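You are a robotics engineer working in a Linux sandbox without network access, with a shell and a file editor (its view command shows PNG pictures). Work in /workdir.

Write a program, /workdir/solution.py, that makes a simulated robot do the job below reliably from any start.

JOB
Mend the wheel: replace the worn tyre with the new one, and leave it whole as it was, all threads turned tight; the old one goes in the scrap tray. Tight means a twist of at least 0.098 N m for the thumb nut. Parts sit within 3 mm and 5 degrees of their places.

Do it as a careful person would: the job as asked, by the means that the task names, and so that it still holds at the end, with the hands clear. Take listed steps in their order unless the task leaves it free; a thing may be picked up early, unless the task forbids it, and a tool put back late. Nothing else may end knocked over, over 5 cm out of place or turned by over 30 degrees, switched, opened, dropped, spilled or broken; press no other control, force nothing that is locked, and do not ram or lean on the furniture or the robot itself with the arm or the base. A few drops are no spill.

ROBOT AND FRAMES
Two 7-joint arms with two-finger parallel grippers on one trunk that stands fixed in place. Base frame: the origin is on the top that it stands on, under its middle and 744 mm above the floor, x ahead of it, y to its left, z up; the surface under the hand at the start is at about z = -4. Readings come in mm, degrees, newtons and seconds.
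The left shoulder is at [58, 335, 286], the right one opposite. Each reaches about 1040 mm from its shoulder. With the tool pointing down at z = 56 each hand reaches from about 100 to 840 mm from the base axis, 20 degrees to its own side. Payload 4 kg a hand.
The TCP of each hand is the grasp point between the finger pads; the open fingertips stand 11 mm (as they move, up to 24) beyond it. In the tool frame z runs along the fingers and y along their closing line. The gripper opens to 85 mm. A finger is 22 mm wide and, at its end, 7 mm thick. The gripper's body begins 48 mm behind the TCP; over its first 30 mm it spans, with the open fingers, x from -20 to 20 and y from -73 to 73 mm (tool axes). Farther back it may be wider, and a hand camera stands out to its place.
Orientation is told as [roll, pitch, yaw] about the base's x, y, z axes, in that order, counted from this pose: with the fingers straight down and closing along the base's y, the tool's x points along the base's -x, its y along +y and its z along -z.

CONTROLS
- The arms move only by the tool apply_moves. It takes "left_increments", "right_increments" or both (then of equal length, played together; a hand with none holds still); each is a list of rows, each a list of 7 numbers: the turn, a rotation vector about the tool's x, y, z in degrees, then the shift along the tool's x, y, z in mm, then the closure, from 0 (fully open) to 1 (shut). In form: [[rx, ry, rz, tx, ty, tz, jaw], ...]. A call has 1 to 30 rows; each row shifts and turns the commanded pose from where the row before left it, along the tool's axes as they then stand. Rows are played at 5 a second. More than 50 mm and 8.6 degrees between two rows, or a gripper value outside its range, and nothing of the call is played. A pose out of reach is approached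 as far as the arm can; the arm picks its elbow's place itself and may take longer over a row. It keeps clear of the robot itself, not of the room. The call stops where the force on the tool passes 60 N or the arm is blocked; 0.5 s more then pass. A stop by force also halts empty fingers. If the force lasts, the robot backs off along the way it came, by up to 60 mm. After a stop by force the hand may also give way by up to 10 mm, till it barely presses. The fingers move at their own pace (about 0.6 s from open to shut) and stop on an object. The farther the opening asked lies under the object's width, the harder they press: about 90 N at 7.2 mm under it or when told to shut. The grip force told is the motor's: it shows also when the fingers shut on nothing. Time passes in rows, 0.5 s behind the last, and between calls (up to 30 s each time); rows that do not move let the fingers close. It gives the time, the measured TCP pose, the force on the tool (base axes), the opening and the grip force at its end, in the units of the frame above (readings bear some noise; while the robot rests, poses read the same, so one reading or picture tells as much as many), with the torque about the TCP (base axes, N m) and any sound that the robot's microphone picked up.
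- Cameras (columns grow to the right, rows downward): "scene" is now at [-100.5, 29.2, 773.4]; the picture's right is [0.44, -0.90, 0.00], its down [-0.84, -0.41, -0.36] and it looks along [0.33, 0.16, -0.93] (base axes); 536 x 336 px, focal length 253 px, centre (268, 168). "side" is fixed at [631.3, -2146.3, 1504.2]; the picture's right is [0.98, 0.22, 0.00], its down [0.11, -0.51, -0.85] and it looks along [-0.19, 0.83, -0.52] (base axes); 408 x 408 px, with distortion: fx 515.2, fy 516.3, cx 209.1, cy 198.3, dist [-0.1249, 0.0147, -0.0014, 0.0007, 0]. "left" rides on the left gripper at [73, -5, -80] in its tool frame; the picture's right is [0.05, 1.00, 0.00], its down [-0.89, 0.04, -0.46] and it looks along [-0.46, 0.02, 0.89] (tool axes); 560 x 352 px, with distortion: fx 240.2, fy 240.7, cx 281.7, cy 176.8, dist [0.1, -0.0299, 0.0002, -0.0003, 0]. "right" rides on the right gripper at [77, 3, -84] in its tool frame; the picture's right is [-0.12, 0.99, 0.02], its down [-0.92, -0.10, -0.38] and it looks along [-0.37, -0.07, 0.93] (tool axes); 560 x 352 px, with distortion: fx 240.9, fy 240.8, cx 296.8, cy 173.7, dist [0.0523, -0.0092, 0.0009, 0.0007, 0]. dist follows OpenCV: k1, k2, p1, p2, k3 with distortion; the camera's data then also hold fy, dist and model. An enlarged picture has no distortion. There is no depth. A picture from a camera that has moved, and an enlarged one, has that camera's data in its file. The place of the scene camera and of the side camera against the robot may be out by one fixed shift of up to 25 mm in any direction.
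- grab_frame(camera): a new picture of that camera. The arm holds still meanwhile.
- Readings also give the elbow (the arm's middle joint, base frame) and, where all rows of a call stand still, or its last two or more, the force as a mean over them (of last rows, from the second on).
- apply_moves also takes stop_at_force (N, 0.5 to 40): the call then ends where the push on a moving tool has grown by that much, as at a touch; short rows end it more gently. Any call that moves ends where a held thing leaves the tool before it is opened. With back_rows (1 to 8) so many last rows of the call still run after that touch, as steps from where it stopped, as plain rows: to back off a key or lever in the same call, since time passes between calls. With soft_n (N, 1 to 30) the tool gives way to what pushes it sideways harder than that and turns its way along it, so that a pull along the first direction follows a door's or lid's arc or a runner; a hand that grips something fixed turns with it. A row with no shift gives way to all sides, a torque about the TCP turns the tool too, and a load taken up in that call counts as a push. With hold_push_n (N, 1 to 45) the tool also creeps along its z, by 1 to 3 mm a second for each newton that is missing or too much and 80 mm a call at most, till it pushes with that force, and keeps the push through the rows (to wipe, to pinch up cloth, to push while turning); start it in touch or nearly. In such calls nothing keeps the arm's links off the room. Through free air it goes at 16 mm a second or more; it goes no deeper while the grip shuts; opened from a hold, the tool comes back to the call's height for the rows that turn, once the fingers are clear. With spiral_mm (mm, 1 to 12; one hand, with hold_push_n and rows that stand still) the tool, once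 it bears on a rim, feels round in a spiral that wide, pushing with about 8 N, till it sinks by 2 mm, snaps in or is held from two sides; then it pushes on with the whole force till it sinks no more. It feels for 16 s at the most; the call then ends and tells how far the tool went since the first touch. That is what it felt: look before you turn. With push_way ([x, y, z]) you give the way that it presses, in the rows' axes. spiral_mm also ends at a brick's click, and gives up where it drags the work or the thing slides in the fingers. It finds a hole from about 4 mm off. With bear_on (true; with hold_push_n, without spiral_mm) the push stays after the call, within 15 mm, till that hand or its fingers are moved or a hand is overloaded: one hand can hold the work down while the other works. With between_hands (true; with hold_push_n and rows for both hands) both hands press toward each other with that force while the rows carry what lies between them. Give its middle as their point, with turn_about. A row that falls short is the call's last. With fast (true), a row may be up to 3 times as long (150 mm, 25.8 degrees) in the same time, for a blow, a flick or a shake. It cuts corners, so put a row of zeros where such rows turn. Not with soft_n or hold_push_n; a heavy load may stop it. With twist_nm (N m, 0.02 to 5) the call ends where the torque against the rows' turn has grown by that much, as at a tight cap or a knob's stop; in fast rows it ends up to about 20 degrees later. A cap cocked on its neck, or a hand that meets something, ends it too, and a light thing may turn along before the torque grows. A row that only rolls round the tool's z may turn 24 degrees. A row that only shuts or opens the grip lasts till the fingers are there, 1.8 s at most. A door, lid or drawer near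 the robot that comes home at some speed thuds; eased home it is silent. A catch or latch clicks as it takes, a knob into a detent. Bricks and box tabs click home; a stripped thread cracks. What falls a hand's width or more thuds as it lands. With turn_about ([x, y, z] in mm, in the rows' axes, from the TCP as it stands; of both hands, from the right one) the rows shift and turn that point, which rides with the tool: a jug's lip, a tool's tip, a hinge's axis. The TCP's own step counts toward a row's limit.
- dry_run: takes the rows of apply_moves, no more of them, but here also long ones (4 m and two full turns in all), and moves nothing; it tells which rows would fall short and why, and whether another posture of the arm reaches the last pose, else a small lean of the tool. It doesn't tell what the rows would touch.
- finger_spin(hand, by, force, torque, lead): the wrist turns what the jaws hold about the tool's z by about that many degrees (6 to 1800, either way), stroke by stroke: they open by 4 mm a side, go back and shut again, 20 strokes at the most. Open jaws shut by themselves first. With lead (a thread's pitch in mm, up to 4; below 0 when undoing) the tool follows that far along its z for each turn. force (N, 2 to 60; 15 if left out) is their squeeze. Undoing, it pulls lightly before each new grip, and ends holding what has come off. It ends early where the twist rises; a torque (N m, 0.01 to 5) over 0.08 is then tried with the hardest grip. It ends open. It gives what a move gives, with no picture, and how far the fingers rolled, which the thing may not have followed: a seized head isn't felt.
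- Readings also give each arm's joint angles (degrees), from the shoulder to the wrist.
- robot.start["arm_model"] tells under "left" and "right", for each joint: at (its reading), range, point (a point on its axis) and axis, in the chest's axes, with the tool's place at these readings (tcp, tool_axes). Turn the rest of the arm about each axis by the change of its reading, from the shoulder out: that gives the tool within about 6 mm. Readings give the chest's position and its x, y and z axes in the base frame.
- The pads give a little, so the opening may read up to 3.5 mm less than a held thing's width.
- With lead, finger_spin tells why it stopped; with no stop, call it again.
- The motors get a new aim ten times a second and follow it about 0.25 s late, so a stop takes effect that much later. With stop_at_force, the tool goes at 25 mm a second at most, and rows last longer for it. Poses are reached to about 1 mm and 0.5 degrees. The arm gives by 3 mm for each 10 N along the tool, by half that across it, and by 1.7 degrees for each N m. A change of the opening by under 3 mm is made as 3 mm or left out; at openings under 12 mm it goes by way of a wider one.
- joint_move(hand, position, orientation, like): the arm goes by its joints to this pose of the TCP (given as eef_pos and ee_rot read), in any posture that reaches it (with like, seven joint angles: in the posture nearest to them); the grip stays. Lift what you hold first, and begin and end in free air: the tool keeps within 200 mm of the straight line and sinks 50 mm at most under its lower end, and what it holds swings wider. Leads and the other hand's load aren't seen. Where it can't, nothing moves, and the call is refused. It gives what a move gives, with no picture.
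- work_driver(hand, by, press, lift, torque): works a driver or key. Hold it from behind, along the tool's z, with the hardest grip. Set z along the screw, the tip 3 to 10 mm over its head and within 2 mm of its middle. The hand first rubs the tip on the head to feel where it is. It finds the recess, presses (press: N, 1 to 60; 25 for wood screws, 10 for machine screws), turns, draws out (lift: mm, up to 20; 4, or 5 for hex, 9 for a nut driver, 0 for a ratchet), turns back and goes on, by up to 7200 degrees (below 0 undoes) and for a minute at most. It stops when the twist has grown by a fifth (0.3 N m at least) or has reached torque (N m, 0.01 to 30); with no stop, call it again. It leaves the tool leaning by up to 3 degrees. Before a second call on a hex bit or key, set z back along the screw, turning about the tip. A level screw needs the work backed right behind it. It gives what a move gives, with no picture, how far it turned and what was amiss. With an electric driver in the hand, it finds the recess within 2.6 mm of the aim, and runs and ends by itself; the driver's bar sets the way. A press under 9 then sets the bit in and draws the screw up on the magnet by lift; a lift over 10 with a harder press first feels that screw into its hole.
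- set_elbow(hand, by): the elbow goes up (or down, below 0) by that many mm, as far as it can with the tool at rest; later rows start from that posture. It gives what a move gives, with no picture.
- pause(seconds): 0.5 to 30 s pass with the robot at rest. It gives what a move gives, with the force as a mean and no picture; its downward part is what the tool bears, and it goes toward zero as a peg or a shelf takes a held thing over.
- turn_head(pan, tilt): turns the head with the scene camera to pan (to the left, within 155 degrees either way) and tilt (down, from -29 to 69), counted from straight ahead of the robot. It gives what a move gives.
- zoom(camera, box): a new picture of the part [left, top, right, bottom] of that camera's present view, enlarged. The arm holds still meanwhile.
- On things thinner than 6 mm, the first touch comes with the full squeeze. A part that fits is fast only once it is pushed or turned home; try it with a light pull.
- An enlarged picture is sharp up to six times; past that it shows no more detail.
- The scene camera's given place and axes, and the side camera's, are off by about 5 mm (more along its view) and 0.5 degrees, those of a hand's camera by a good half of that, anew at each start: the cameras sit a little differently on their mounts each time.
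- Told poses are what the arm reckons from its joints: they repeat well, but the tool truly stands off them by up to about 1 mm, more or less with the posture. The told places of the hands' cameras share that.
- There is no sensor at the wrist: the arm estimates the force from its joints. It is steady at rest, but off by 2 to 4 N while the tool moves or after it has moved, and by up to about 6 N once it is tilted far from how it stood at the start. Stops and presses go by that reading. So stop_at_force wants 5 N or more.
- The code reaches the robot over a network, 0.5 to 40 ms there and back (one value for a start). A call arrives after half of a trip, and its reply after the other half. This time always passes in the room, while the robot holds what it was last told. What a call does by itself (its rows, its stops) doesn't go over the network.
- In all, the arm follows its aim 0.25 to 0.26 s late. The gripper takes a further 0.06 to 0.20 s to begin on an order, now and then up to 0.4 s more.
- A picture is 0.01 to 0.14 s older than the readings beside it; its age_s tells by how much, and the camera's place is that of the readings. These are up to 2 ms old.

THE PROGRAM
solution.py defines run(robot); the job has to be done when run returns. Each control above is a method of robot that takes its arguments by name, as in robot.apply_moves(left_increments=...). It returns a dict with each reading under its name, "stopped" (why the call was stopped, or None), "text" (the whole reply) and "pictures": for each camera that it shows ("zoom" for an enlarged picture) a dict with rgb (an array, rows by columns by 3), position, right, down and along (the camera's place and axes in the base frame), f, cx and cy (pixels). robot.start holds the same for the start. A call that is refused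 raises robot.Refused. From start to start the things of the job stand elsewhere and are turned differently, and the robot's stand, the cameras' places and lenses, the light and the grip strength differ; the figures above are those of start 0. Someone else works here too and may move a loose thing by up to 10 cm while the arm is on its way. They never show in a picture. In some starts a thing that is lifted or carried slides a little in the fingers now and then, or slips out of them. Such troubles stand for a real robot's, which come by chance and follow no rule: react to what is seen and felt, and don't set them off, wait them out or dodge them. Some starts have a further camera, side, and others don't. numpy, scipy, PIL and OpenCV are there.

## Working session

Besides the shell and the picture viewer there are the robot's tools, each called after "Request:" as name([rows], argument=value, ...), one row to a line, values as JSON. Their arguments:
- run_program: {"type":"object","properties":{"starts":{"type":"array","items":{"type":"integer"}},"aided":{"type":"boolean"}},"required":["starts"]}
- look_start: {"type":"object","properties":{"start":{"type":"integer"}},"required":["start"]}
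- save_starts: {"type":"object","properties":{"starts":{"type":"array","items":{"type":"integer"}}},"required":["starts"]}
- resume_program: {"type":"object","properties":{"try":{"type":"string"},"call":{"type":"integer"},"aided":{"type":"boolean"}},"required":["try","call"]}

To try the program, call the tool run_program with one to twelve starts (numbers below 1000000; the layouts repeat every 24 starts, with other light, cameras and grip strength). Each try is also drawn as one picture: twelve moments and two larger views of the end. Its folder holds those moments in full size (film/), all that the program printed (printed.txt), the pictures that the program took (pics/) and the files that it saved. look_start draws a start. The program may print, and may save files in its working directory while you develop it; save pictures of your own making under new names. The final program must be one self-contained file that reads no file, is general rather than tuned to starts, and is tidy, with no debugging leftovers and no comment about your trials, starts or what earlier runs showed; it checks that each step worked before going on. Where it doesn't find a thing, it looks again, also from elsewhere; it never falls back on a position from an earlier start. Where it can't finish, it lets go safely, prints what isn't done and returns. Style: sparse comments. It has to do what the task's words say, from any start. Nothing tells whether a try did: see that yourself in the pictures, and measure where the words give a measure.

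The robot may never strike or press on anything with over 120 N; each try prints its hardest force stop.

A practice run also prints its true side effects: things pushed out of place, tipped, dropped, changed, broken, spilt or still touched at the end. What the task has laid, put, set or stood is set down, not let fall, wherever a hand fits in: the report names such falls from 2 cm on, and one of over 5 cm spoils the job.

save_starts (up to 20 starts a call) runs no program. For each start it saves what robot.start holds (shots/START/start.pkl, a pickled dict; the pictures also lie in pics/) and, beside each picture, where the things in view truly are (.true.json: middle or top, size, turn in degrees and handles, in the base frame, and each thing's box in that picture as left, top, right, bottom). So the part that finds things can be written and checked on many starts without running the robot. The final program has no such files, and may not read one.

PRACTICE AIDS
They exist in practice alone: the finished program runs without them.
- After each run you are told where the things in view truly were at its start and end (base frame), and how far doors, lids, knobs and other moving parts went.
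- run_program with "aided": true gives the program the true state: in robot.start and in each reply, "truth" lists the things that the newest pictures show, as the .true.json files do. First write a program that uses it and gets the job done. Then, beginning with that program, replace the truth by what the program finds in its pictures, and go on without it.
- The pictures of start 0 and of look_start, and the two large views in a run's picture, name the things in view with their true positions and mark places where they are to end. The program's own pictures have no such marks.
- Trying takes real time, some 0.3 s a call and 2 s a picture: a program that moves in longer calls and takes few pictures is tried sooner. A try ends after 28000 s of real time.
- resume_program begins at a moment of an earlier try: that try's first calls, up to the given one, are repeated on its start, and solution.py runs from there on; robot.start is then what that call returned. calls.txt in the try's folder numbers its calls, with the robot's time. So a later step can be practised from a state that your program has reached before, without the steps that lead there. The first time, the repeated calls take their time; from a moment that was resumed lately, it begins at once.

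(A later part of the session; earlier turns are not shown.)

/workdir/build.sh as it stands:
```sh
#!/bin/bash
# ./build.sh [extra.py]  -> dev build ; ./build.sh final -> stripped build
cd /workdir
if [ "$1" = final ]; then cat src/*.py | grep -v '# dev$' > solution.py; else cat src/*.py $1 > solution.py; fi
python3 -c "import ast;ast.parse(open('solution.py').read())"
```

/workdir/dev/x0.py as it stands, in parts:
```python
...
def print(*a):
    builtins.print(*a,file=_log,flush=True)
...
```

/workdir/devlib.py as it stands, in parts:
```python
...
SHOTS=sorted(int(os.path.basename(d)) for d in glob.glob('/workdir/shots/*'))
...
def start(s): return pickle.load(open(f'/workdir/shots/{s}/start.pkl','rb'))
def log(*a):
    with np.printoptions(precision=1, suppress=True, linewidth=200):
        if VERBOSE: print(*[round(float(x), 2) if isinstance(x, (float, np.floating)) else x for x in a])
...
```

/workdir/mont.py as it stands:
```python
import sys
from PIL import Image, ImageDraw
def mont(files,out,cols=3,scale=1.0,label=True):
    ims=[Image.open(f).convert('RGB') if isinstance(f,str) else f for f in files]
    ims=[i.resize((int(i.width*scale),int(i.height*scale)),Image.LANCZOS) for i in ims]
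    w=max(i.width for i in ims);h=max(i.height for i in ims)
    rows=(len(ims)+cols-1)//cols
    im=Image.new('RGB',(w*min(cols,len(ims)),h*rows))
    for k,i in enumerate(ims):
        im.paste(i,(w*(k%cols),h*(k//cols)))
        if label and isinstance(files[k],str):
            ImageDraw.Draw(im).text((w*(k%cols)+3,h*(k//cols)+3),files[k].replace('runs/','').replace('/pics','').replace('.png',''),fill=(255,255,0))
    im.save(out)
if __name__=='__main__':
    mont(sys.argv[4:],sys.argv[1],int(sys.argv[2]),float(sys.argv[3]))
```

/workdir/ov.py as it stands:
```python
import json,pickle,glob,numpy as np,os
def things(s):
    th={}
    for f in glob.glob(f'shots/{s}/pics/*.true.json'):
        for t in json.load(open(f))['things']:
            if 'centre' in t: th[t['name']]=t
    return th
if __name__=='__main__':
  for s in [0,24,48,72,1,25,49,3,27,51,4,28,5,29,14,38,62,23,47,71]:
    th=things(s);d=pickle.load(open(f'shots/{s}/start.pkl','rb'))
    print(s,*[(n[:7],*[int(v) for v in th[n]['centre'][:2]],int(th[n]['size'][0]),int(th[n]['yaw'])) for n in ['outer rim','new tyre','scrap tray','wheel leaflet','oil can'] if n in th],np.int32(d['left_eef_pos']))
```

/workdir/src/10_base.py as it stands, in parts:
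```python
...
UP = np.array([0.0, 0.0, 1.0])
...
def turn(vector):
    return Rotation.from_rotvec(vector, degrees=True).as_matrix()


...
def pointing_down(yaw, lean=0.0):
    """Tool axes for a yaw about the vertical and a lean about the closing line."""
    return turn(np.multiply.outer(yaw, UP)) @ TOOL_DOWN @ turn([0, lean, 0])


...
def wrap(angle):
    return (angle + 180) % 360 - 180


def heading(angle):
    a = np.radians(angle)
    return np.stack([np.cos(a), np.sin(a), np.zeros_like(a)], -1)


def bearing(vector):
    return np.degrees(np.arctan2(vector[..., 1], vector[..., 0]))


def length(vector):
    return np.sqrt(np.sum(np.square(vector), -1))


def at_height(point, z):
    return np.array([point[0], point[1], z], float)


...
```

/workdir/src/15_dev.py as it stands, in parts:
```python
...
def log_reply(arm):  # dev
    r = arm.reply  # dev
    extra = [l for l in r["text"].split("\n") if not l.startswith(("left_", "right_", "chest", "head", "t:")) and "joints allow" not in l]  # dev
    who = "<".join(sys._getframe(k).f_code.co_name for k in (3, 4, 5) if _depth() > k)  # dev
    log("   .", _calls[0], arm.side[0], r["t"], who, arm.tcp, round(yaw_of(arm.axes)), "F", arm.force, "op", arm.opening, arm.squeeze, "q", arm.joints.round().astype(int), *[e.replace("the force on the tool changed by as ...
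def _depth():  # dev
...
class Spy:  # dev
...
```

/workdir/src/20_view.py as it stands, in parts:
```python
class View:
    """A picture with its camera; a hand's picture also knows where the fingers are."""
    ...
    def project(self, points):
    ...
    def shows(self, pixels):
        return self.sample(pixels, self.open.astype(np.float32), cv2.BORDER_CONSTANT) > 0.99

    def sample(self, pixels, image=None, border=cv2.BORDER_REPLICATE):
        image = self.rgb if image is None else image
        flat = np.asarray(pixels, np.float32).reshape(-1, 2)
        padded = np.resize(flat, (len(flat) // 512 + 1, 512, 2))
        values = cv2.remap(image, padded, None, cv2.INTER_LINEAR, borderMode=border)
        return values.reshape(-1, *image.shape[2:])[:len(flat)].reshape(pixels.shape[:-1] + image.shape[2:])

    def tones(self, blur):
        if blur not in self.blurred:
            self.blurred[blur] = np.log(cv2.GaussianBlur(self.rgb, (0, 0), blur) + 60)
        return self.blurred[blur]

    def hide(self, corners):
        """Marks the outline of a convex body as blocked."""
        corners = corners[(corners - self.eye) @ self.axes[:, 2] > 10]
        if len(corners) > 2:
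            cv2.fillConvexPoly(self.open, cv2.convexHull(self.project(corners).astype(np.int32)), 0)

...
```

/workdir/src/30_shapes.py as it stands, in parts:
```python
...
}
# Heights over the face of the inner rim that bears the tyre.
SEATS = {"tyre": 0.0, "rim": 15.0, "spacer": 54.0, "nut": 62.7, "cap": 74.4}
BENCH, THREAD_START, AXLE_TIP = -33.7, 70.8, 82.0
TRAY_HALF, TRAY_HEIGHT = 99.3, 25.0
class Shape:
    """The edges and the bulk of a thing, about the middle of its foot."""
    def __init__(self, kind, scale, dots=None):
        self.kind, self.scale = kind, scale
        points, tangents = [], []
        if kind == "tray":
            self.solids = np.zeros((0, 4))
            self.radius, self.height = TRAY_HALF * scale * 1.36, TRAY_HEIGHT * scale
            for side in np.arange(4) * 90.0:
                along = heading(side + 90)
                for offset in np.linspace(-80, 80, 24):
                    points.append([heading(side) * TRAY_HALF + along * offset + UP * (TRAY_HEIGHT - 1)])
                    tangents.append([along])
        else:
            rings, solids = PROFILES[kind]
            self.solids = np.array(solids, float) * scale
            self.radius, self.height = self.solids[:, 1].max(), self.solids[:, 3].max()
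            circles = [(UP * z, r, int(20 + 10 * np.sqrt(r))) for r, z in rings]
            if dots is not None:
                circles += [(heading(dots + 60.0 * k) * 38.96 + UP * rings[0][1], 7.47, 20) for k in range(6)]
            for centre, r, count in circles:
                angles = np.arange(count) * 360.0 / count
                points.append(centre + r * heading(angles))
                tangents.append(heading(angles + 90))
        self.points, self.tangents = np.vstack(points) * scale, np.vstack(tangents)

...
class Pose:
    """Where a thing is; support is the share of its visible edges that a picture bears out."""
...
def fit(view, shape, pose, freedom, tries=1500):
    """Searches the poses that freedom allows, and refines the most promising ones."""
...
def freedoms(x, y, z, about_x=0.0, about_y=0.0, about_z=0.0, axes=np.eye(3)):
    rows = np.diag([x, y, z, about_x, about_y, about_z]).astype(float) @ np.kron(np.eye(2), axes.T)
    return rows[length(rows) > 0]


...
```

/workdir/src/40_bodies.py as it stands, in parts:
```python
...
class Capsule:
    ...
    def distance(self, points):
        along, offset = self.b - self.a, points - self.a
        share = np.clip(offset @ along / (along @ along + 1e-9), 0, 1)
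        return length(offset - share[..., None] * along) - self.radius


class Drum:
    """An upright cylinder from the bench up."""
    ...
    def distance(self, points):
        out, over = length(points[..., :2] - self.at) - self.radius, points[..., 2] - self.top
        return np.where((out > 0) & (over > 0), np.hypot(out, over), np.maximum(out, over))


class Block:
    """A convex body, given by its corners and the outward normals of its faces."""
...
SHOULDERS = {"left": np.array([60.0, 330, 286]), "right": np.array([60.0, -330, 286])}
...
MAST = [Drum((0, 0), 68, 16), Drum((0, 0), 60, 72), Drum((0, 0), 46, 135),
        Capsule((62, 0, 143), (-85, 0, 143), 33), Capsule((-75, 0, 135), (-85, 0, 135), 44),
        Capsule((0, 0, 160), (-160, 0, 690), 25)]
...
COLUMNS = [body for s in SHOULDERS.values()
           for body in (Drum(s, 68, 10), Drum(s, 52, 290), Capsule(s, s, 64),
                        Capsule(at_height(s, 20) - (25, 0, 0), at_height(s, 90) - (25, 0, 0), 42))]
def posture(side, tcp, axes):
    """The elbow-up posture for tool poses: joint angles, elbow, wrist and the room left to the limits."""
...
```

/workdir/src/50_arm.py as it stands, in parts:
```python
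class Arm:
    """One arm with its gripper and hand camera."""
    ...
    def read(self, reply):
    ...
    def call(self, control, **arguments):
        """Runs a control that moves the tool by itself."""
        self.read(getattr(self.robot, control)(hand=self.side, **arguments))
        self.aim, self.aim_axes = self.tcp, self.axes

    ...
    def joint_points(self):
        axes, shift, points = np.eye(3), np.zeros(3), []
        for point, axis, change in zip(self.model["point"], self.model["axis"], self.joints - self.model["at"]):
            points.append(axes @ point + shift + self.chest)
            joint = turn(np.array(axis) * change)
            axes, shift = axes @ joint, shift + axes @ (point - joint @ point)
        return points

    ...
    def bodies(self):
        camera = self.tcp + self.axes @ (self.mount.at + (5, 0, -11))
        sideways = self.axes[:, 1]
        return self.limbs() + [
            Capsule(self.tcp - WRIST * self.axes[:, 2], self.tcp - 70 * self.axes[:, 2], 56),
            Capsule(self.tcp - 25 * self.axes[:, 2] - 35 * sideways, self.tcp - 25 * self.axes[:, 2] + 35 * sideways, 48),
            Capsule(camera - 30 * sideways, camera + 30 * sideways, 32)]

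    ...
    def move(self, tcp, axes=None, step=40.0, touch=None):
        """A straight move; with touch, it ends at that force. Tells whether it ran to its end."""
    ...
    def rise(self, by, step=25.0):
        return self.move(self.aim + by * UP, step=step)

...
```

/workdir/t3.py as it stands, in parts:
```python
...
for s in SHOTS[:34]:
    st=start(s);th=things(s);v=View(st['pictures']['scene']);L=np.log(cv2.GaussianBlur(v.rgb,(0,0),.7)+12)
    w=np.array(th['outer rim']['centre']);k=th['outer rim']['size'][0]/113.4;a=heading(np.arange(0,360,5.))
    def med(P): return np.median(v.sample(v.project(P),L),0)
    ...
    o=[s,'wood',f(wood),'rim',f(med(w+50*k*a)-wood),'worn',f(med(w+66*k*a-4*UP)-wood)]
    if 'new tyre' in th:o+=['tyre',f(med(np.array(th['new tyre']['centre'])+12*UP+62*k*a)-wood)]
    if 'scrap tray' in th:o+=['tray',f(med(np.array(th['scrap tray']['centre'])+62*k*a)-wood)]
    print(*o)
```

```bash
cd /workdir && cat > src/35_finding.py <<'E'


def grid(centre, reach, step):
    line = np.arange(-round(reach / step), round(reach / step) + 1) * step
    return centre + np.stack(np.broadcast_arrays(line[:, None], line, 0.0), -1)


def ramp(values, low, high):
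    return np.clip((values - low) / (high - low), 0, 1)


def colours(view, points):
    """Lightness, warmth and redness at the points, and whether the picture shows them."""
    pixels = view.project(points)
    red, green, blue = np.moveaxis(np.log(np.exp(view.sample(pixels, view.tones(0.9))) - 48), -1, 0)
    steep = view.eye[2] - points[..., 2] > 0.45 * length(view.eye - points)
    return np.stack([green, red - blue, red - green], -1), view.shows(pixels) & steep


def paints(view, points):
    """How grey and how red the points look against the bench's wood, and whether they are shown."""
    colour, shown = colours(view, points)
    _, warmth, redness = np.moveaxis(colour - view.wood, -1, 0)
    red = ramp(redness - 0.3 * np.maximum(warmth, 0), 0.08, 0.2)
    return ramp(-warmth / view.wood_warmth, 0.25, 0.6) * (1 - red), red, shown


def share(values, shown, mask, least=0.4):
    """The mean of the values under a mask that slides over them."""
    mask = mask.astype(np.float32) / mask.sum()
    total, seen = (cv2.filter2D(np.float32(v), -1, mask, borderType=cv2.BORDER_CONSTANT) for v in (values * shown, shown))
    return total / np.maximum(seen, least)


def peaks(score, least, spread, count):
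    found = np.argwhere((score == ndimage.maximum_filter(score, int(spread))) & (score > least))
    return sorted(map(tuple, found), key=lambda cell: -score[cell])[:count]


def find_wheel(view):
    """The whole wheel: a white disc between a dark tyre and an orange middle."""
    points = grid(55 * UP, 900, 4)
    colour, shown = colours(view, points)
    blue = colour @ [1, -1, 1]
    r = length(grid(0, 76, 4))
    middle, disc, tyre = (share(blue, shown, (r >= a) & (r < b), 0.01) for a, b in ((0, 22), (30, 52), (58, 70)))
    score = (disc - np.maximum(middle, tyre)) * (share(1, shown, r < 70, 1) > 0.7)
    shape, poses = Shape("wheel", 0.96), []
    for cell in peaks(score, 0.12, 25, 3):
        poses.append(fit(view, shape, Pose(points[cell] - 29 * UP), freedoms(3, 3, 0), 200))
        poses[-1].support *= score[cell]
    return max(poses, key=lambda pose: pose.support, default=None)


def find(view, shape, near, reach):
    """The poses, best first, at which a picture shows such a thing lying level with a given point."""
    step = max(shape.radius / 16, reach / 500)
    points = grid(near + shape.face[2] * UP, reach + 2 * shape.radius, step)
    grey, red, shown = paints(view, points)
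    paint = red if shape.kind in ("cap", "tray") else grey
    r = length(grid(0, 1.9 * shape.radius, step))
    inner, outer, _ = shape.face
    margin = 0.12 * shape.radius + 5
    around = (r > shape.radius + margin) & (r < shape.radius + 2 * margin) | (r < inner - 20)
    score = share(paint, shown, (r >= inner) & (r < outer)) - 0.8 * share(paint, shown, around, 0.01)
    poses = []
    for cell in peaks(score, 0.3, 1.5 * shape.radius / step, 4):
        slack = 2 + 0.07 * shape.radius
        ways = freedoms(slack, slack, 1.5, about_z=12 * (shape.kind == "tray"))
        pose = max((fit(view, shape, Pose(at_height(points[cell], near[2]), turn(yaw * UP)), ways, 500)
                    for yaw in ((0, 30, 60) if shape.kind == "tray" else (0,))), key=lambda pose: pose.support)
        if pose.support > 0.55:
            poses.append((pose.support + score[cell], pose))
    return [pose for _, pose in sorted(poses, key=lambda entry: -entry[0])]


class Bench:
    """The bench top as a map: its edges, its bare wood, and what else stands on it."""

    STEP = 6.0

    def __init__(self, view, wheel):
        self.z = wheel[2] + BENCH * 0.96
        self.cells = grid(at_height(wheel, self.z), 1000, self.STEP)
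        self.inside = self.bare = abs(length(self.cells - wheel) - 150) < 50
        self.warmth = 1.0
        self.tint(view)
        white, shown = colours(view, wheel + 29 * UP + 49 * heading(np.arange(0.0, 360, 5)))
        self.warmth = max(view.wood[1] - np.percentile(white[shown, 1], 30), 0.25)
        self.middle = wheel

    def tint(self, view):
        """Notes the wood's colour in a picture, as each has a cast of its own."""
        colour, shown = colours(view, self.cells[self.bare])
        if shown.sum() < 30:
            colour, shown = colours(view, self.cells[self.inside])
        colour = colour[shown] if shown.any() else colour
        colour = colour[::len(colour) // 400 + 1]
        alike = length(colour[:, None, 1:] - colour[:, 1:]) < 0.07
        wooden = (colour[:, 1] > 0.15) & (colour[:, 2] < 0.85 * colour[:, 1])
        view.wood = np.median(colour[alike[np.argmax(alike.sum(1) * (0.2 + wooden))]], 0)
        view.wood_warmth = self.warmth
        return view

    def woods(self, view):
        grey, red, shown = paints(view, self.cells)
        return (np.maximum(grey, red) < 0.5) & shown, shown

    def trace(self, views):
        """Finds the rectangle that the straight borders of the wood form."""
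        spots, ways, weights = [], [], []
        for view in views:
            colour, _ = colours(view, self.cells)
            wood, shown = self.woods(view)
            smooth = cv2.GaussianBlur(colour * np.float32([1, 2, 3]), (0, 0), 1.3)
            dx, dy = np.gradient(smooth, axis=(0, 1))
            way = np.degrees(np.angle(np.sum((dx + 1j * dy) ** 2, -1))) / 2
            cells = np.argwhere((length(np.hypot(dx, dy)) > 0.02) & ndimage.binary_erosion(shown, iterations=3))
            way = way[tuple(cells.T)]
            for outward in (way, way + 180):
                hop = np.round(2.6 * heading(outward)[:, :2]).astype(int)
                before, beyond = tuple((cells - hop).T), tuple((cells + hop).T)
                weights.append(wood[before] * (1 - 0.5 * wood[beyond]) * ramp(length(smooth[before] - smooth[beyond]), 0.08, 0.3))
                spots.append(self.cells[tuple(cells.T)] - self.middle)
                ways.append(outward)
        spots, ways, weights = np.vstack(spots), np.hstack(ways), np.hstack(weights)
        spots, ways, weights = spots[weights > 0], ways[weights > 0], weights[weights > 0]
        offsets = np.arange(0, 1000, self.STEP)
        feet = np.array([*SHOULDERS.values(), np.zeros(3), self.middle]) - self.middle

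        def votes(angle):
            alike = abs(wrap(ways - angle)) < 12
            counts = np.histogram(spots[alike] @ heading(angle), np.append(offsets, 1e3) - 3, weights=weights[alike])[0]
            counts = ndimage.gaussian_filter1d(counts, 1) - ndimage.gaussian_filter1d(counts, 6)
            return np.where(offsets > (feet @ heading(angle)).max() + 20, counts, -1e6)

        def pair(angle, low, high):
            span = offsets[:, None] + offsets
            total = np.where((span > low) & (span < high), votes(angle)[:, None] + votes(angle + 180), -1e6)
            i, j = np.unravel_index(total.argmax(), total.shape)
            return total[i, j], offsets[i], offsets[j]

        fits = [(angle, pair(angle, 600, 720), pair(angle + 90, 1200, 1420)) for angle in np.arange(0.0, 180)]
        angle, across, along = max(fits, key=lambda entry: entry[1][0] + entry[2][0])
        self.normals = heading(angle + np.array([0.0, 180, 90, 270]))
        self.offsets = np.array(across[1:] + along[1:]) + self.normals @ self.middle
        self.inside = self.margin(self.cells) > 0
        self.bare = self.inside & np.any([self.woods(view)[0] for view in views], 0)

    def margin(self, points):
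        return (self.offsets - points @ self.normals.T).min(-1)

    def fixtures(self, views, known):
        """Tall prisms over whatever stands on the bench besides the known bodies, and the wall behind it."""
        wood, other, red = (np.zeros_like(self.inside) for _ in range(3))
        for view in views:
            whole, view.open = view.open, view.open.copy()
            for body in known:
                view.hide(body.corners)
            bare, shown = self.woods(view)
            wood, other, red = wood | bare, other | shown, red | shown & (paints(view, self.cells)[1] > 0.5)
            view.open = whole
        taken = other & ~wood & (self.margin(self.cells) > 25)
        taken = ndimage.binary_closing(taken, iterations=2)
        taken = ndimage.binary_opening(taken, length(grid(0, 5, 1)) < 5) | ndimage.binary_opening(taken & red, iterations=3)
        labels, count = ndimage.label(taken)
        blocks = []
        for label in 1 + np.argsort(-np.bincount(labels.ravel(), minlength=count + 1)[1:]):
            blob = ndimage.binary_dilation(labels == label, iterations=6, mask=other & ~wood & self.inside)
            hull = cv2.approxPolyDP(cv2.convexHull(np.float32(self.cells[blob][:, :2])), 4, True)[:, 0]
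            normals = heading(bearing(np.roll(hull, -1, 0) - hull) - 90)
            corners = [at_height(corner, z) for corner in hull for z in (self.z, self.z + 300)]
            blocks.append(Block(corners, np.vstack([normals, heading(np.arange(0.0, 360, 30)), UP])))
        back = np.argmin((self.offsets - self.normals @ blocks[0].corners.mean(0))[:2]) if blocks else 0
        return blocks, Block([self.normals[back] * (self.offsets[back] - 15)], [-self.normals[back]])
E
python3 - <<'E'
s=open('/workdir/src/30_shapes.py').read()
s=s.replace('''TRAY_HALF * scale * 1.36, TRAY_HEIGHT * scale
''','''TRAY_HALF * scale * 1.36, TRAY_HEIGHT * scale
            self.face = np.array([0, TRAY_HALF, TRAY_HEIGHT / 2]) * scale
''')
s=s.replace('''            circles = [(UP''','''            self.face = np.array(FACES[kind]) * scale
            circles = [(UP''')
s=s.replace('''# Heights over the face''','''# The evenly coloured ring that each shows from above: inner radius, outer radius, height.
FACES = {"cap": (0, 10, 8), "nut": (6, 17, 8), "spacer": (6, 13, 6), "rim": (30, 56, 15),
         "tyre": (52, 73, 24), "hub": (8, 48, 10.7), "wheel": (30, 56, 30)}
# Heights over the face''')
open('/workdir/src/30_shapes.py','w').write(s)
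E
cat > t4.py <<'E'
from devlib import *
import time
ims=[]
for s in (SHOTS if len(sys.argv)<2 else map(int,sys.argv[1:])):
    st=start(s);th=things(s);v=View(st['pictures']['scene']);t=time.time()
    class R: start=st
    for b in MAST[:-1]+[Capsule((0,0,160),(-130,0,600),30)]+COLUMNS+Arm(R,'left').bodies()+Arm(R,'right').bodies(): v.hide(b.corners)
    w=find_wheel(v);tw=np.array(th['outer rim']['centre'])
    b=Bench(v,w.at);b.tint(v);b.trace([v]);b.tint(v)
    o=[s,(w.at-tw)[:2].round(),round(w.support,2),'ang',round(bearing(b.normals[0])),round((th['outer rim']['yaw']+90)%180),(b.offsets[::2]+b.offsets[1::2]).round()]
    known=[Drum(w.at,90,60),Drum(w.at,35,125)]
    for k,n in (('tyre','new tyre'),('tray','scrap tray')):
        sh=Shape(k,.96);ps=[p for p in find(v,sh,at_height(w.at,b.z),800) if b.margin(p.at)>30 and length((p.at-w.at)[:2])>100]
        o+=[k]+[f"{(p.at-th[n]['centre'])[:2].round() if n in th else '?'} {p.support:.2f}" for p in ps]
        if ps: known.append(Drum(ps[0].at,sh.radius+10,30))
    bl,wall=b.fixtures([v],known)
    print(*o,len(bl),round(time.time()-t,1))
    im=v.rgb.astype(np.uint8).copy();im[v.open==0]//=2
    cs=[np.r_[np.linalg.solve(b.normals[[i,j],:2],b.offsets[[i,j]]),b.z] for i,j in((0,2),(2,1),(1,3),(3,0))]
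    cv2.polylines(im,[v.project(np.array(cs)).astype(np.int32)],True,(0,255,0))
    for k in bl: cv2.polylines(im,[v.project(k.corners[::2]).astype(np.int32)],True,(0,0,255))
    p=at_height(w.at,0);cv2.line(im,*[tuple(v.project(q).astype(int).tolist()) for q in (p,p-wall.normals[0]*wall.distance(p))],(255,0,255))
    cv2.putText(im,str(s),(5,25),0,.8,(255,255,0),2);ims.append(Image.fromarray(im))
mont(ims[:24],'m.png',5,.66)
E
python3 t4.py
```

```text
0 [7. 2.] 0.62 ang 6 6 [ 714. 1332.] tyre [7. 4.] 1.00 [7. 4.] 1.00 [7. 5.] 1.00 tray [6. 1.] 0.97 [5. 2.] 0.95 1 0.9
1 [8. 1.] 0.41 ang 44 44 [ 714. 1302.] tyre [5. 0.] 0.89 tray [6. 1.] 1.00 [6. 0.] 1.00 [6. 0.] 1.00 [7. 1.] 0.99 1 1.0
2 [11.  5.] 0.26 ang 174 174 [ 714. 1344.] tyre [ 9. 10.] 0.56 tray [5. 7.] 0.98 [6. 7.] 0.97 2 0.9
3 [14. 11.] 0.57 ang 3 4 [ 606. 1320.] tyre [12.  6.] 1.00 [12.  6.] 1.00 tray [13. 24.] 0.95 1 0.7
4 [-2. -5.] 0.57 ang 45 45 [ 714. 1320.] tyre [-11.  -5.] 1.00 tray [1. 2.] 0.75 [2. 1.] 0.75 [2. 1.] 0.74 2 0.9
5 [ 6. -5.] 0.57 ang 51 50 [ 714. 1332.] tyre [ 6. -3.] 0.94 tray [ 8. -8.] 0.88 [ 6. -7.] 0.87 [ 7. -8.] 0.87 [ 6. -7.] 0.87 2 0.9
6 [ 4. -2.] 0.49 ang 5 7 [ 714. 1284.] tyre tray ? 0.87 0 0.9
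7 [-10. -11.] 0.52 ang 175 174 [ 666. 1260.] tyre [-11. -14.] 1.00 tray [-13. -11.] 0.83 1 1.0
8 [-8. -1.] 0.57 ang 2 1 [ 714. 1320.] tyre [-12.   0.] 1.00 [-12.   1.] 1.00 [-12.   0.] 1.00 tray [-4. -4.] 0.95 [-7. -4.] 0.93 [-7. -3.] 0.93 [-4. -4.] 0.93 2 0.9
9 [ 7. -0.] 0.5 ang 176 176 [ 714. 1314.] tyre [4. 5.] 0.98 [5. 6.] 0.97 tray ? 0.99 ? 0.96 ? 0.94 ? 0.87 1 0.8
10 [11.  5.] 0.62 ang 1 179 [ 714. 1302.] tyre [155. 404.] 0.59 tray ? 1.00 ? 1.00 ? 1.00 ? 1.00 1 0.9
11 [ 15. -13.] 0.52 ang 5 6 [ 714. 1320.] tyre [14. -8.] 0.99 [15. -8.] 0.98 [15. -8.] 0.98 [15. -8.] 0.98 tray [ 15. -14.] 0.97 [ 15. -14.] 0.97 [ 17. -16.] 0.96 [ 16. -15.] 0.96 2 0.9
12 [26. -5.] 0.21 ang 176 177 [ 624. 1392.] tyre tray [58. 12.] 0.83 [57. 11.] 0.74 [49. 13.] 0.62 1 0.8
13 [ 5. -9.] 0.63 ang 7 7 [ 714. 1326.] tyre [ 4. -8.] 1.00 [ 4. -8.] 1.00 tray [  4. -15.] 0.99 [  3. -14.] 0.96 [  3. -14.] 0.94 [  4. -15.] 0.91 2 0.9
14 [ 6. 13.] 0.46 ang 179 179 [ 678. 1314.] tyre [ 1. 21.] 0.95 tray [ 1. 12.] 1.00 [ 1. 12.] 1.00 [ 1. 12.] 1.00 [ 1. 12.] 1.00 1 0.9
15 [19. -4.] 0.57 ang 174 174 [ 624. 1344.] tyre [ 20. -18.] 1.00 [ 20. -18.] 1.00 tray 1 0.9
16 [2. 2.] 0.52 ang 173 174 [ 714. 1314.] tyre tray [1. 1.] 0.96 [0. 1.] 0.96 [1. 2.] 0.96 [-0.  2.] 0.96 2 0.9
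17 [-9.  2.] 0.28 ang 175 175 [ 714. 1302.] tyre [-13.   6.] 0.76 [-13.   6.] 0.76 tray [-24.   7.] 1.00 1 0.7
18 [18. 13.] 0.5 ang 4 5 [ 714. 1332.] tyre tray [13.  8.] 0.93 [12.  8.] 0.92 [14.  8.] 0.85 2 0.9
19 [-10.  11.] 0.47 ang 3 3 [ 714. 1320.] tyre tray [-16.  13.] 0.98 [-10.   8.] 0.94 [-9.  8.] 0.93 [-11.   8.] 0.93 2 0.9
20 [-1.  3.] 0.56 ang 0 0 [ 714. 1320.] tyre tray ? 0.96 ? 0.91 1 0.8
21 [ 9. -5.] 0.41 ang 174 175 [ 714. 1302.] tyre [ 7. -2.] 0.95 [ 6. -3.] 0.95 tray 2 0.6
22 [ 5. -8.] 0.37 ang 172 174 [ 714. 1338.] tyre [  1. -14.] 0.98 tray ? 0.89 ? 0.81 ? 0.80 ? 0.74 1 0.9
23 [-8.  8.] 0.52 ang 177 174 [ 714. 1362.] tyre [-3. 15.] 1.00 tray [-9. -0.] 0.93 [-8. -0.] 0.93 [-9.  0.] 0.91 [ 307. -324.] 0.56 2 0.9
24 [4. 7.] 0.55 ang 8 6 [ 702. 1416.] tyre [ 6. 11.] 0.99 tray [1. 7.] 0.76 [-0.  8.] 0.75 1 1.0
25 [15.  2.] 0.38 ang 45 44 [ 612. 1338.] tyre tray [14. -5.] 0.74 1 0.7
27 [11. -2.] 0.53 ang 4 4 [ 606. 1332.] tyre [11. -7.] 0.96 tray ? 0.98 1 0.8
28 [-4.  3.] 0.65 ang 45 45 [ 714. 1326.] tyre [-9.  9.] 1.00 tray [-5.  6.] 0.77 2 0.8
29 [ 10. -17.] 0.57 ang 50 50 [ 714. 1416.] tyre [  7. -10.] 1.00 [  7. -10.] 1.00 tray [ 17. -25.] 1.00 [ 17. -25.] 1.00 [ 17. -25.] 1.00 [ 17. -25.] 1.00 2 0.9
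31 [15.  1.] 0.61 ang 174 174 [ 672. 1242.] tyre [15. -2.] 1.00 tray [14.  6.] 0.95 2 0.8
33 [ -4. -12.] 0.58 ang 175 176 [ 714. 1326.] tyre [ -4. -10.] 1.00 tray ? 0.96 1 0.7
34 [12.  7.] 0.53 ang 0 179 [ 714. 1326.] tyre tray ? 0.99 ? 0.99 ? 0.99 ? 0.99 2 0.8
38 [14.  4.] 0.42 ang 0 179 [ 672. 1332.] tyre [ 5. 13.] 0.82 tray [11.  4.] 1.00 [12.  4.] 1.00 [ 3. 10.] 0.95 [12.  1.] 0.81 1 0.9
39 [19. -5.] 0.55 ang 174 174 [ 606. 1344.] tyre [ 22. -22.] 1.00 [ 23. -22.] 1.00 [ 23. -22.] 1.00 tray 1 0.7
41 [16. -2.] 0.21 ang 174 175 [ 714. 1326.] tyre tray ? 1.00 1 0.7
42 [-5.  1.] 0.55 ang 5 5 [ 714. 1314.] tyre tray [-5. -3.] 0.98 [-4. -3.] 0.97 [-5. -3.] 0.97 [-4. -3.] 0.95 2 0.9
44 [-4. 12.] 0.51 ang 0 0 [ 714. 1296.] tyre tray ? 0.82 ? 0.67 2 0.8
47 [10.  7.] 0.64 ang 174 174 [ 714. 1308.] tyre [10.  7.] 1.00 tray [10. 10.] 0.71 [ 336. -309.] 0.69 [ 337. -310.] 0.69 [ 335. -309.] 0.69 2 0.9
48 [4. 9.] 0.58 ang 6 6 [ 714. 1314.] tyre [ 2. 13.] 1.00 tray [ 4. 10.] 0.81 2 0.9
49 [11. 15.] 0.42 ang 46 44 [ 714. 1302.] tyre [ 7. 14.] 0.73 [ 7. 15.] 0.72 tray [ 8. 15.] 0.94 [ 8. 15.] 0.90 [ 8. 14.] 0.85 [8. 5.] 0.81 2 0.9
51 [12. 11.] 0.55 ang 5 4 [ 684. 1404.] tyre [12.  4.] 0.99 tray ? 0.88 3 0.8
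62 [ 5. -5.] 0.42 ang 179 179 [ 678. 1368.] tyre [2. 2.] 0.77 [3. 2.] 0.74 tray [-2. -8.] 1.00 [-2. -8.] 1.00 [-3. -7.] 1.00 [-3. -7.] 1.00 1 0.9
71 [2. 3.] 0.59 ang 174 174 [ 714. 1308.] tyre [-2. -1.] 0.95 tray [-0.  4.] 0.70 [1. 1.] 0.70 [ 326. -317.] 0.79 [ 326. -318.] 0.78 2 0.9
72 [13.  4.] 0.58 ang 8 6 [ 708. 1326.] tyre [14.  8.] 1.00 [14.  8.] 1.00 [14.  8.] 1.00 [14.  9.] 1.00 tray [12.  2.] 0.85 [11.  3.] 0.83 2 1.0
```

```bash
cd /workdir && sed -i 's/pair(angle, 600, 720), pair(angle + 90, 1200, 1420)/pair(angle, 660, 800), pair(angle + 90, 1250, 1390)/' src/35_finding.py && python3 t4.py 0 1 2 3 4 5 6 7 9 10 12 14 15 17 21 22 23 25 41 51 | sed 's/tyre.*tray.* \([0-9] [0-9.]*\)$/\1/' | paste - - 
```

```text
0 [7. 2.] 0.62 ang 6 6 [ 756. 1332.] 1 0.9	1 [8. 1.] 0.41 ang 44 44 [ 732. 1302.] 1 1.0
2 [11.  5.] 0.26 ang 174 174 [ 738. 1344.] 2 0.9	3 [14. 11.] 0.57 ang 4 4 [ 726. 1326.] 2 0.8
4 [-2. -5.] 0.57 ang 45 45 [ 732. 1320.] 2 0.9	5 [ 6. -5.] 0.57 ang 50 50 [ 726. 1320.] 2 0.9
6 [ 4. -2.] 0.49 ang 6 7 [ 738. 1284.] 0 0.9	7 [-10. -11.] 0.52 ang 175 174 [ 792. 1260.] 4 1.0
9 [ 7. -0.] 0.5 ang 177 176 [ 738. 1308.] 1 0.8	10 [11.  5.] 0.62 ang 1 179 [ 732. 1302.] 1 0.9
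12 [26. -5.] 0.21 ang 176 177 [ 750. 1386.] 2 0.9	14 [ 6. 13.] 0.46 ang 179 179 [ 798. 1314.] 3 0.9
15 [19. -4.] 0.57 ang 174 174 [ 750. 1344.] 2 0.9	17 [-9.  2.] 0.28 ang 175 175 [ 720. 1302.] 1 0.7
21 [ 9. -5.] 0.41 ang 174 175 [ 726. 1302.] 2 0.6	22 [ 5. -8.] 0.37 ang 173 174 [ 744. 1332.] 1 0.9
23 [-8.  8.] 0.52 ang 174 174 [ 744. 1338.] 2 0.9	25 [15.  2.] 0.38 ang 45 44 [ 768. 1338.] 1 0.7
41 [16. -2.] 0.21 ang 175 175 [ 738. 1320.] 1 0.7	51 [12. 11.] 0.55 ang 4 4 [ 696. 1332.] 1 0.8
```

View /workdir/m.png

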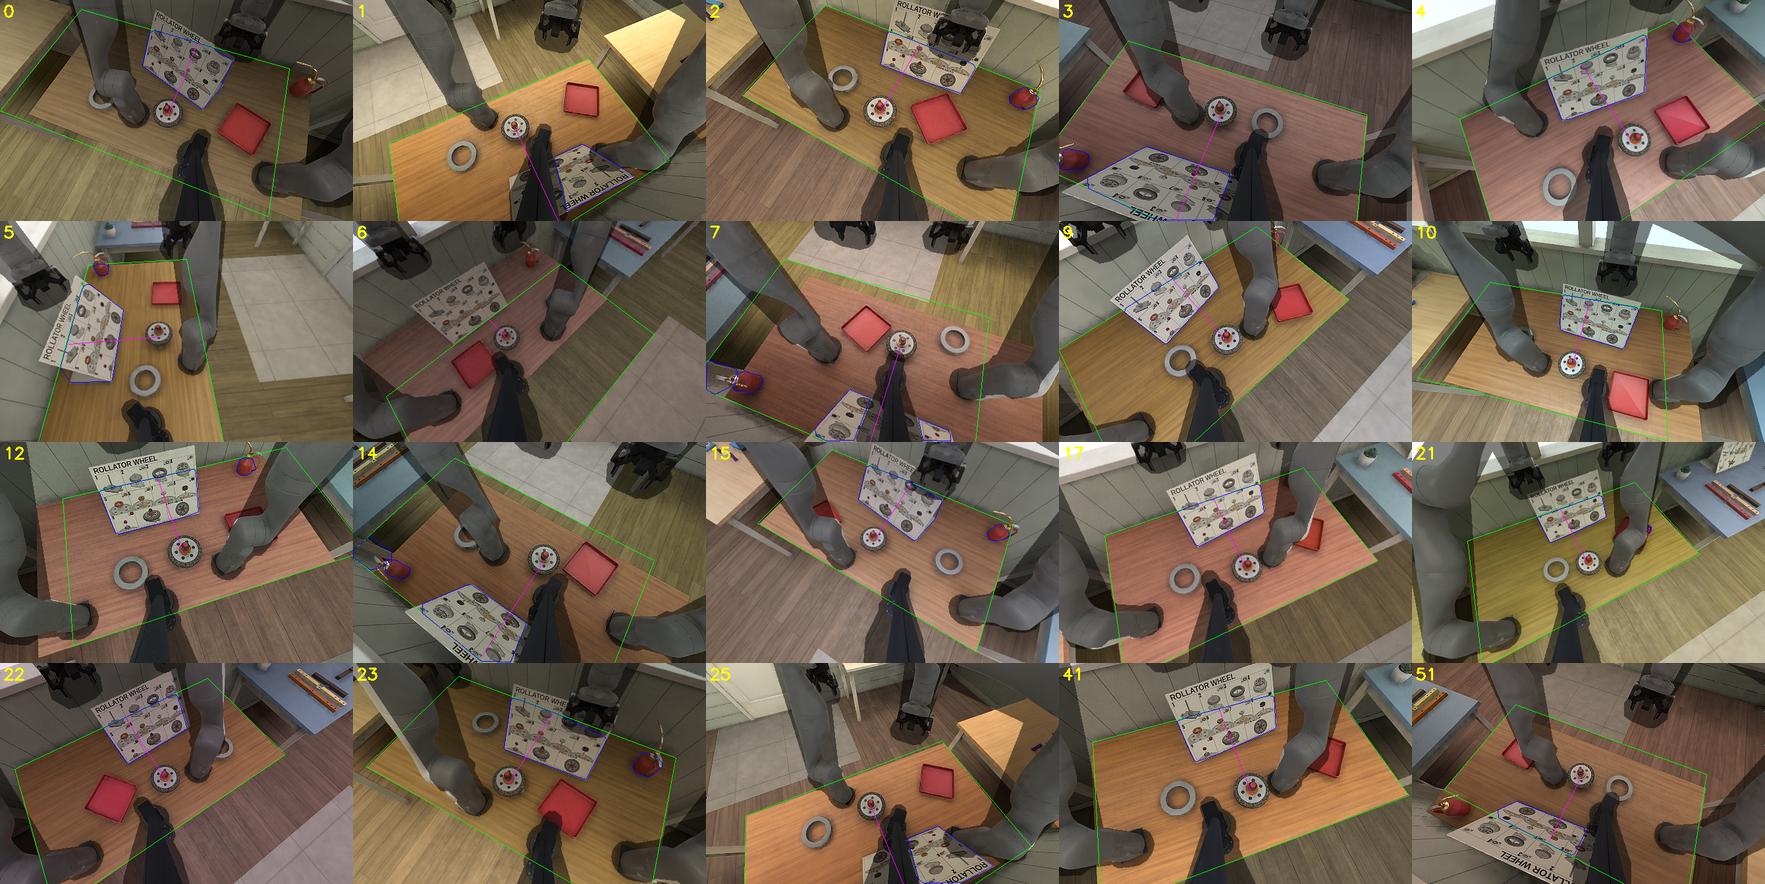

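```bash
cd /workdir && python3 - <<'E'
s=open('/workdir/src/35_finding.py').read()
a=s.index('    def trace(self, views):');b=s.index('    def margin(self')
s=s[:a]+'''    def borders(self, view):
        """Where the wood ends in a picture: places, outward bearings and weights."""
        colour, shown = colours(view, self.cells)
        smooth = cv2.GaussianBlur((colour - view.wood) * [1, 2, 4], (0, 0), 1.3)
        wood = ramp(np.hypot(smooth[..., 1] / self.warmth, 3 * (smooth[..., 2] - 0.9 * smooth[..., 1])), 0.75, 0.35)
        dx, dy = np.gradient(smooth, axis=(0, 1))
        cells = np.argwhere((length(np.hypot(dx, dy)) > 0.015) & ndimage.binary_erosion(shown, iterations=3))
        ways = np.degrees(np.angle(np.sum((dx + 1j * dy)[tuple(cells.T)] ** 2, -1))) / 2
        cells, ways = np.vstack([cells, cells]), np.hstack([ways, ways + 180])
        hop = np.round(2.6 * heading(ways)[:, :2]).astype(int)
        before, beyond = tuple((cells - hop).T), tuple((cells + hop).T)
        weights = wood[before] * (1 - 0.5 * wood[beyond]) * ramp(length(smooth[before] - smooth[beyond]), 0.06, 0.2)
        return np.column_stack([self.cells[tuple(cells.T)] - self.middle, ways, weights])[weights > 0]

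    def trace(self, views):
        """Finds the rectangle that the innermost straight borders of the wood form."""
        borders = np.vstack([self.borders(view) for view in views])
        offsets = np.arange(0, 1000, self.STEP)
        feet = np.array([*SHOULDERS.values(), np.zeros(3)]) - self.middle

        def votes(angle):
            alike = borders[abs(wrap(borders[:, 3] - angle)) < 12]
            counts = np.histogram(alike[:, :3] @ heading(angle), np.append(offsets, 1e3) - 3, weights=alike[:, 4])[0]
            counts = ndimage.gaussian_filter1d(counts, 1) - ndimage.gaussian_filter1d(counts, 6)
            possible = offsets > max((feet @ heading(angle)).max() - 25, 50)
            inner = np.maximum.accumulate(np.append(np.zeros(5), (counts * possible)[:-5]))
            return np.where(possible, counts - 0.8 * inner, -1e6), counts.max()

        def pair(angle, low, high):
            (ahead, a), (behind, b), span = votes(angle), votes(angle + 180), offsets[:, None] + offsets
            total = np.where((span > low) & (span < high), ahead[:, None] + behind, -1e6)
            i, j = np.unravel_index(total.argmax(), total.shape)
            return total[i, j] + a + b, offsets[i], offsets[j]

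        fits = [(angle, pair(angle, 690, 790), pair(angle + 90, 1250, 1400)) for angle in np.arange(0.0, 180)]
        angle, across, along = max(fits, key=lambda entry: entry[1][0] + entry[2][0])
        self.normals = heading(angle + np.array([0.0, 180, 90, 270]))
        self.offsets = np.array(across[1:] + along[1:]) + self.normals @ self.middle
        self.inside = self.margin(self.cells) > 0
        self.bare = self.inside & np.any([self.woods(view)[0] for view in views], 0)

'''+s[b:]
open('/workdir/src/35_finding.py','w').write(s)
s=open('/workdir/t4.py').read()
s=s.replace("(b.offsets[::2]+b.offsets[1::2]).round()]","(b.offsets-b.normals@w.at)[[np.argmax(b.normals@heading(th['outer rim']['yaw']+q)) for q in (90.,270,0,180)]].round()]")
s=s.replace("(SHOTS if","(sorted(SHOTS,key=lambda s:s%24) if")
open('/workdir/t4.py','w').write(s)
E
python3 t4.py | sed 's/tyre.*tray.* \([0-9]\) [0-9.]*$/\1/; s/ \[[^]]*\] 0.[0-9]* ang//' | paste - - - 
```

```text
0 6 6 [498. 234. 654. 654.] 2	24 6 6 [492. 228. 654. 660.] 2	48 6 6 [504. 228. 654. 660.] 2
72 6 6 [492. 228. 654. 654.] 2	1 44 44 [504. 228. 660. 660.] 1	25 44 44 [516. 234. 666. 672.] 1
49 44 44 [486. 222. 654. 654.] 2	2 174 174 [492. 240. 666. 666.] 2	3 4 4 [498. 234. 672. 660.] 2
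27 4 4 [510. 234. 672. 660.] 2	51 4 4 [516. 240. 678. 660.] 2	4 45 45 [492. 240. 660. 660.] 2
28 45 45 [492. 234. 660. 660.] 3	5 50 50 [492. 228. 648. 678.] 2	29 50 50 [504. 228. 672. 582.] 2
6 6 7 [480. 228. 642. 636.] 2	7 173 174 [510. 222. 654. 654.] 3	31 174 174 [510. 222. 672. 648.] 3
8 2 1 [492. 234. 660. 660.] 2	9 176 176 [498. 228. 660. 654.] 1	33 175 176 [492. 234. 660. 654.] 1
10 1 179 [498. 228. 660. 654.] 2	34 179 179 [498. 234. 648. 666.] 2	11 6 6 [492. 228. 654. 654.] 2
12 176 177 [498. 246. 672. 672.] 2	13 7 7 [492. 234. 654. 660.] 2	14 179 179 [504. 222. 660. 636.] 2
38 179 179 [498. 228. 660. 654.] 2	62 179 179 [498. 222. 654. 648.] 2	15 174 174 [510. 246. 672. 672.] 2
39 175 174 [510. 234. 672. 666.] 2	16 174 174 [492. 234. 654. 660.] 2	17 175 175 [480. 228. 648. 648.] 1
41 175 175 [504. 234. 660. 660.] 1	18 5 5 [498. 234. 660. 666.] 2	42 5 5 [498. 228. 654. 648.] 2
19 3 3 [492. 234. 648. 666.] 2	20 0 0 [486. 234. 660. 660.] 1	44 0 0 [486. 228. 642. 654.] 2
21 174 175 [486. 234. 648. 642.] 2	22 173 174 [510. 234. 660. 672.] 1	23 174 174 [504. 240. 666. 672.] 2
47 174 174 [480. 228. 648. 642.] 2	71 174 174 [486. 228. 654. 642.] 2	
```

```bash
cd /workdir && cat > t5.py <<'E'
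from devlib import *
print(start(0)['arm_model']['left']['range'])
for s in SHOTS:
    st=start(s);th=things(s);w=np.array(th['outer rim']['centre']);n=heading(th['outer rim']['yaw']+90)
    class R: start=st
    for side in ('left','right'):
        a=Arm(R,side);j,e,wr,room=posture(side,a.tcp,a.axes);d=length(e-a.joint_points()[3]);wall=495-(a.tcp-w)@n
        if d>110 or abs(j-a.joints).max()>60 or wall<30: print(s,side[0],a.tcp.round(),'wall',round(wall),'off',round(d),a.joints.round(),j[[0,1,6]].round(),round(room))
E
python3 t5.py
```

```text
[[-175.0, 175.0], [-126.0, 126.0], [-175.0, 175.0], [2.0, 145.0], [-175.0, 175.0], [-117.0, 117.0], [-175.0, 175.0]]
6 r [ 426. -339.  321.] wall 266 off 223 [-57.  35. -93.  94.  35.  89. 142.] [  -1.    8. -179.] -22
7 l [391. 242. 369.] wall 688 off 185 [127. -28.  79.  92.  27.  93. 133.] [ 15.   4. 165.] 6
14 l [357. 291. 398.] wall 706 off 118 [ 96. -17.  69.  93.  16.  93. 152.] [  8.  -2. 172.] -8
22 r [ 432. -455.  343.] wall 154 off 89 [  29.   17.   64.   89.  -15.   84. -144.] [ -19.   11. -161.] 13
38 l [382. 258. 346.] wall 732 off 243 [ -49.   35. -104.   95.   34.   94.  125.] [ 13.   3. 167.] 1
62 l [497. 382. 311.] wall 845 off 154 [  38.   30.   74.   85.  -29.   86. -144.] [  -7.   18. -173.] -10
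```

```bash
cd /workdir && python3 - <<'E'
s=open('src/15_dev.py').read()
s=s.replace('''"q", arm.joints.round().astype(int),''','''"q", arm.joints.round().astype(int), "off", round(length(posture(arm.side, arm.tcp, arm.axes)[1] - arm.joint_points()[3])),''')
open('src/15_dev.py','w').write(s)
E
cat > dev/e10.py <<'E'
def run(robot):
    robot=Spy(robot)
    arms=[Arm(robot,s) for s in SHOULDERS]
    a=max(arms,key=lambda a:abs(a.joints[2]));sg=1 if a.side=='left' else -1
    a.rise(40)
    a.move(a.aim,pointing_down(sg*np.sign(a.joints[6])*90.))
    a.call('set_elbow',by=100);a.call('set_elbow',by=100)
    a.move(a.aim+[60,0,0]);a.call('set_elbow',by=100)
    a.move(a.aim-[100,0,0]);a.call('set_elbow',by=100)
E
./build.sh dev/e10.py
```

```text
(no output)
```

Request:
run_program(starts=[38,7])

```text
start 38: the program ran to its end; ended at 12 s after 8 calls; force stops 0; side effects: none; picture: runs/015_start38/film.png
truly, at the start (base frame, mm): new tyre middle [65.0, 489.0, 5.0], turned -110.0 degrees; outer rim middle [142.0, 95.0, 55.0], turned 89.0 degrees; reflector ring middle [142.0, 95.0, 61.0], turned 89.0 degrees; thumb nut middle [142.0, 95.0, 93.0], turned 89.0 degrees; axle cap middle [142.0, 95.0, 106.0], turned 89.0 degrees; worn tyre middle [142.0, 95.0, 38.0], turned 89.0 degrees; scrap tray top [237.0, -110.0, -4.0], turned 81.0 degrees; scrap tray middle [237.0, -110.0, 4.0], turned 81.0 degrees
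truly, at the end (base frame, mm): new tyre middle [65.0, 489.0, 5.0], turned -110.0 degrees; outer rim middle [142.0, 95.0, 55.0], turned 89.0 degrees; reflector ring middle [142.0, 95.0, 61.0], turned 89.0 degrees; thumb nut middle [142.0, 95.0, 93.0], turned 89.0 degrees; axle cap middle [142.0, 95.0, 106.0], turned 89.0 degrees; worn tyre middle [142.0, 95.0, 38.0], turned 89.0 degrees; scrap tray top [237.0, -110.0, -4.0], turned 81.0 degrees; scrap tray middle [237.0, -110.0, 4.0], turned 81.0 degrees

start 7: the program ran to its end; ended at 11 s after 8 calls; force stops 0; side effects: none; picture: runs/015_start7/film.png
truly, at the start (base frame, mm): new tyre middle [269.0, -249.0, 7.0], turned -59.0 degrees; outer rim middle [172.0, -2.0, 55.0], turned 84.0 degrees; reflector ring middle [172.0, -2.0, 60.0], turned 84.0 degrees; thumb nut middle [172.0, -2.0, 91.0], turned 84.0 degrees; axle cap middle [172.0, -2.0, 104.0], turned 84.0 degrees; worn tyre middle [172.0, -2.0, 39.0], turned 84.0 degrees; scrap tray top [227.0, 187.0, -2.0], turned 61.0 degrees; scrap tray middle [227.0, 187.0, 6.0], turned 61.0 degrees
truly, at the end (base frame, mm): new tyre middle [269.0, -249.0, 7.0], turned -59.0 degrees; outer rim middle [172.0, -2.0, 55.0], turned 84.0 degrees; reflector ring middle [172.0, -2.0, 60.0], turned 84.0 degrees; thumb nut middle [172.0, -2.0, 91.0], turned 84.0 degrees; axle cap middle [172.0, -2.0, 104.0], turned 84.0 degrees; worn tyre middle [172.0, -2.0, 39.0], turned 84.0 degrees; scrap tray top [227.0, 187.0, -2.0], turned 61.0 degrees; scrap tray middle [227.0, 187.0, 6.0], turned 61.0 degrees
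```

```bash
cd /workdir && cat runs/015*/log.txt | cut -c1-330 | sed 's/play<move<run//; s/op 85.[0-9] 0.[0-9]//'
```

```text
   . 0 l 0.0 __init__<run<<module> [381.6 258.3 346.3] 0 F [0. 0. 0.]  q [ -49   35 -104   95   34   94  125] off 243
   . 0 r 0.0 __init__<run<<module> [373.1 -40.6 301.7] 0 F [0. 0. 0.]  q [ 38  17  -6  87   2  76 136] off 16
   . 1 l 0.9 play<move<rise [381.1 258.5 386.8] 0 F [-0.3  0.1  0.5]  q [ -49   34 -105   88   33  100  127] off 232
   . 2 l 3.8  [381.1 258.2 386.1] 90 F [-0.9 -0.2 -0.9]  q [-53  13 -79  88  12  90  64] off 83
   . 3 l 5.0 call<run<<module> [381.  258.2 386.2] 90 F [ 0.2 -1.9 -0.7]  q [-48   9 -70  88   8  89  68] off 57 left hand out of reach, approached as far as the arm can: row 1
   . 4 l 5.8 call<run<<module> [380.9 258.2 386.2] 90 F [-0.4 -1.7 -0.9]  q [-48   9 -70  88   8  89  68] off 57 left hand out of reach, approached as far as the arm can: row 1
   . 5 l 7.5  [441.  259.3 387.3] 90 F [-2.1  0.8  1.5]  q [-34  20 -65  79  18  92  61] off 107
   . 6 l 9.8 call<run<<module> [440.8 259.2 387.3] 90 F [-1.2  0.6  1.1]  q [ -3  11 -17  80   3  90  76] off 24 left hand out of reach, approached as far as the arm can: row 1
   . 7 l 11.6  [341.8 257.7 386.7] 90 F [-0.6 -0.8 -1.3]  q [ -4  -3 -17  94  -1  88  77] off 2
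   . 8 l 12.4 call<run<<module> [341.8 257.7 386.5] 90 F [-0.6 -0.6 -1.4]  q [ -4  -3 -17  94  -1  88  77] off 2 left hand out of reach, approached as far as the arm can: row 1
   . 0 l 0.0 __init__<run<<module> [391.2 241.8 369.3] 0 F [0. 0. 0.]  q [127 -28  79  92  27  93 133] off 185
   . 0 r 0.0 __init__<run<<module> [537.4 -80.5 287.1] 0 F [0. 0. 0.]  q [ 13  36 -29  64  16  84 141] off 68
   . 1 l 0.9 play<move<rise [391.4 242.2 409.7] 0 F [ 0.4 -0.4 -1.3]  q [127 -26  78  85  26  99 134] off 176
   . 2 l 3.8  [390.9 242.1 409.6] 90 F [-0.1  0.5  0.1]  q [126  -8 104  85   8  93  68] off 43
   . 3 l 4.7 call<run<<module> [391.  242.3 409.6] 90 F [-0.1  0.4  0.1]  q [126  -8 104  85   8  93  68] off 43 left hand out of reach, approached as far as the arm can: row 1
   . 4 l 5.5 call<run<<module> [391.  242.2 409.6] 90 F [-0.1  0.4  0.1]  q [126  -8 104  85   8  93  68] off 43 left hand out of reach, approached as far as the arm can: row 1
   . 5 l 6.5  [451.3 241.6 408.1] 90 F [-0.4 -0.6  0.1]  q [144 -21 111  76  19  96  60] off 100
   . 6 l 8.6 call<run<<module> [451.3 241.5 409.5] 90 F [-0.2 -0.7 -0.2]  q [168 -13 151  75   6  94  74] off 22 left hand out of reach, approached as far as the arm can: row 1
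   . 7 l 9.9  [351.1 241.9 409.2] 90 F [ 0.6 -0.7 -0.3]  q [150   4 141  90  -2  92  80] off 33
   . 8 l 10.7 call<run<<module> [351.5 241.6 409.2] 90 F [ 0.7 -0.9 -0.3]  q [151   3 141  90  -2  92  80] off 32 left hand out of reach, approached as far as the arm can: row 1
```

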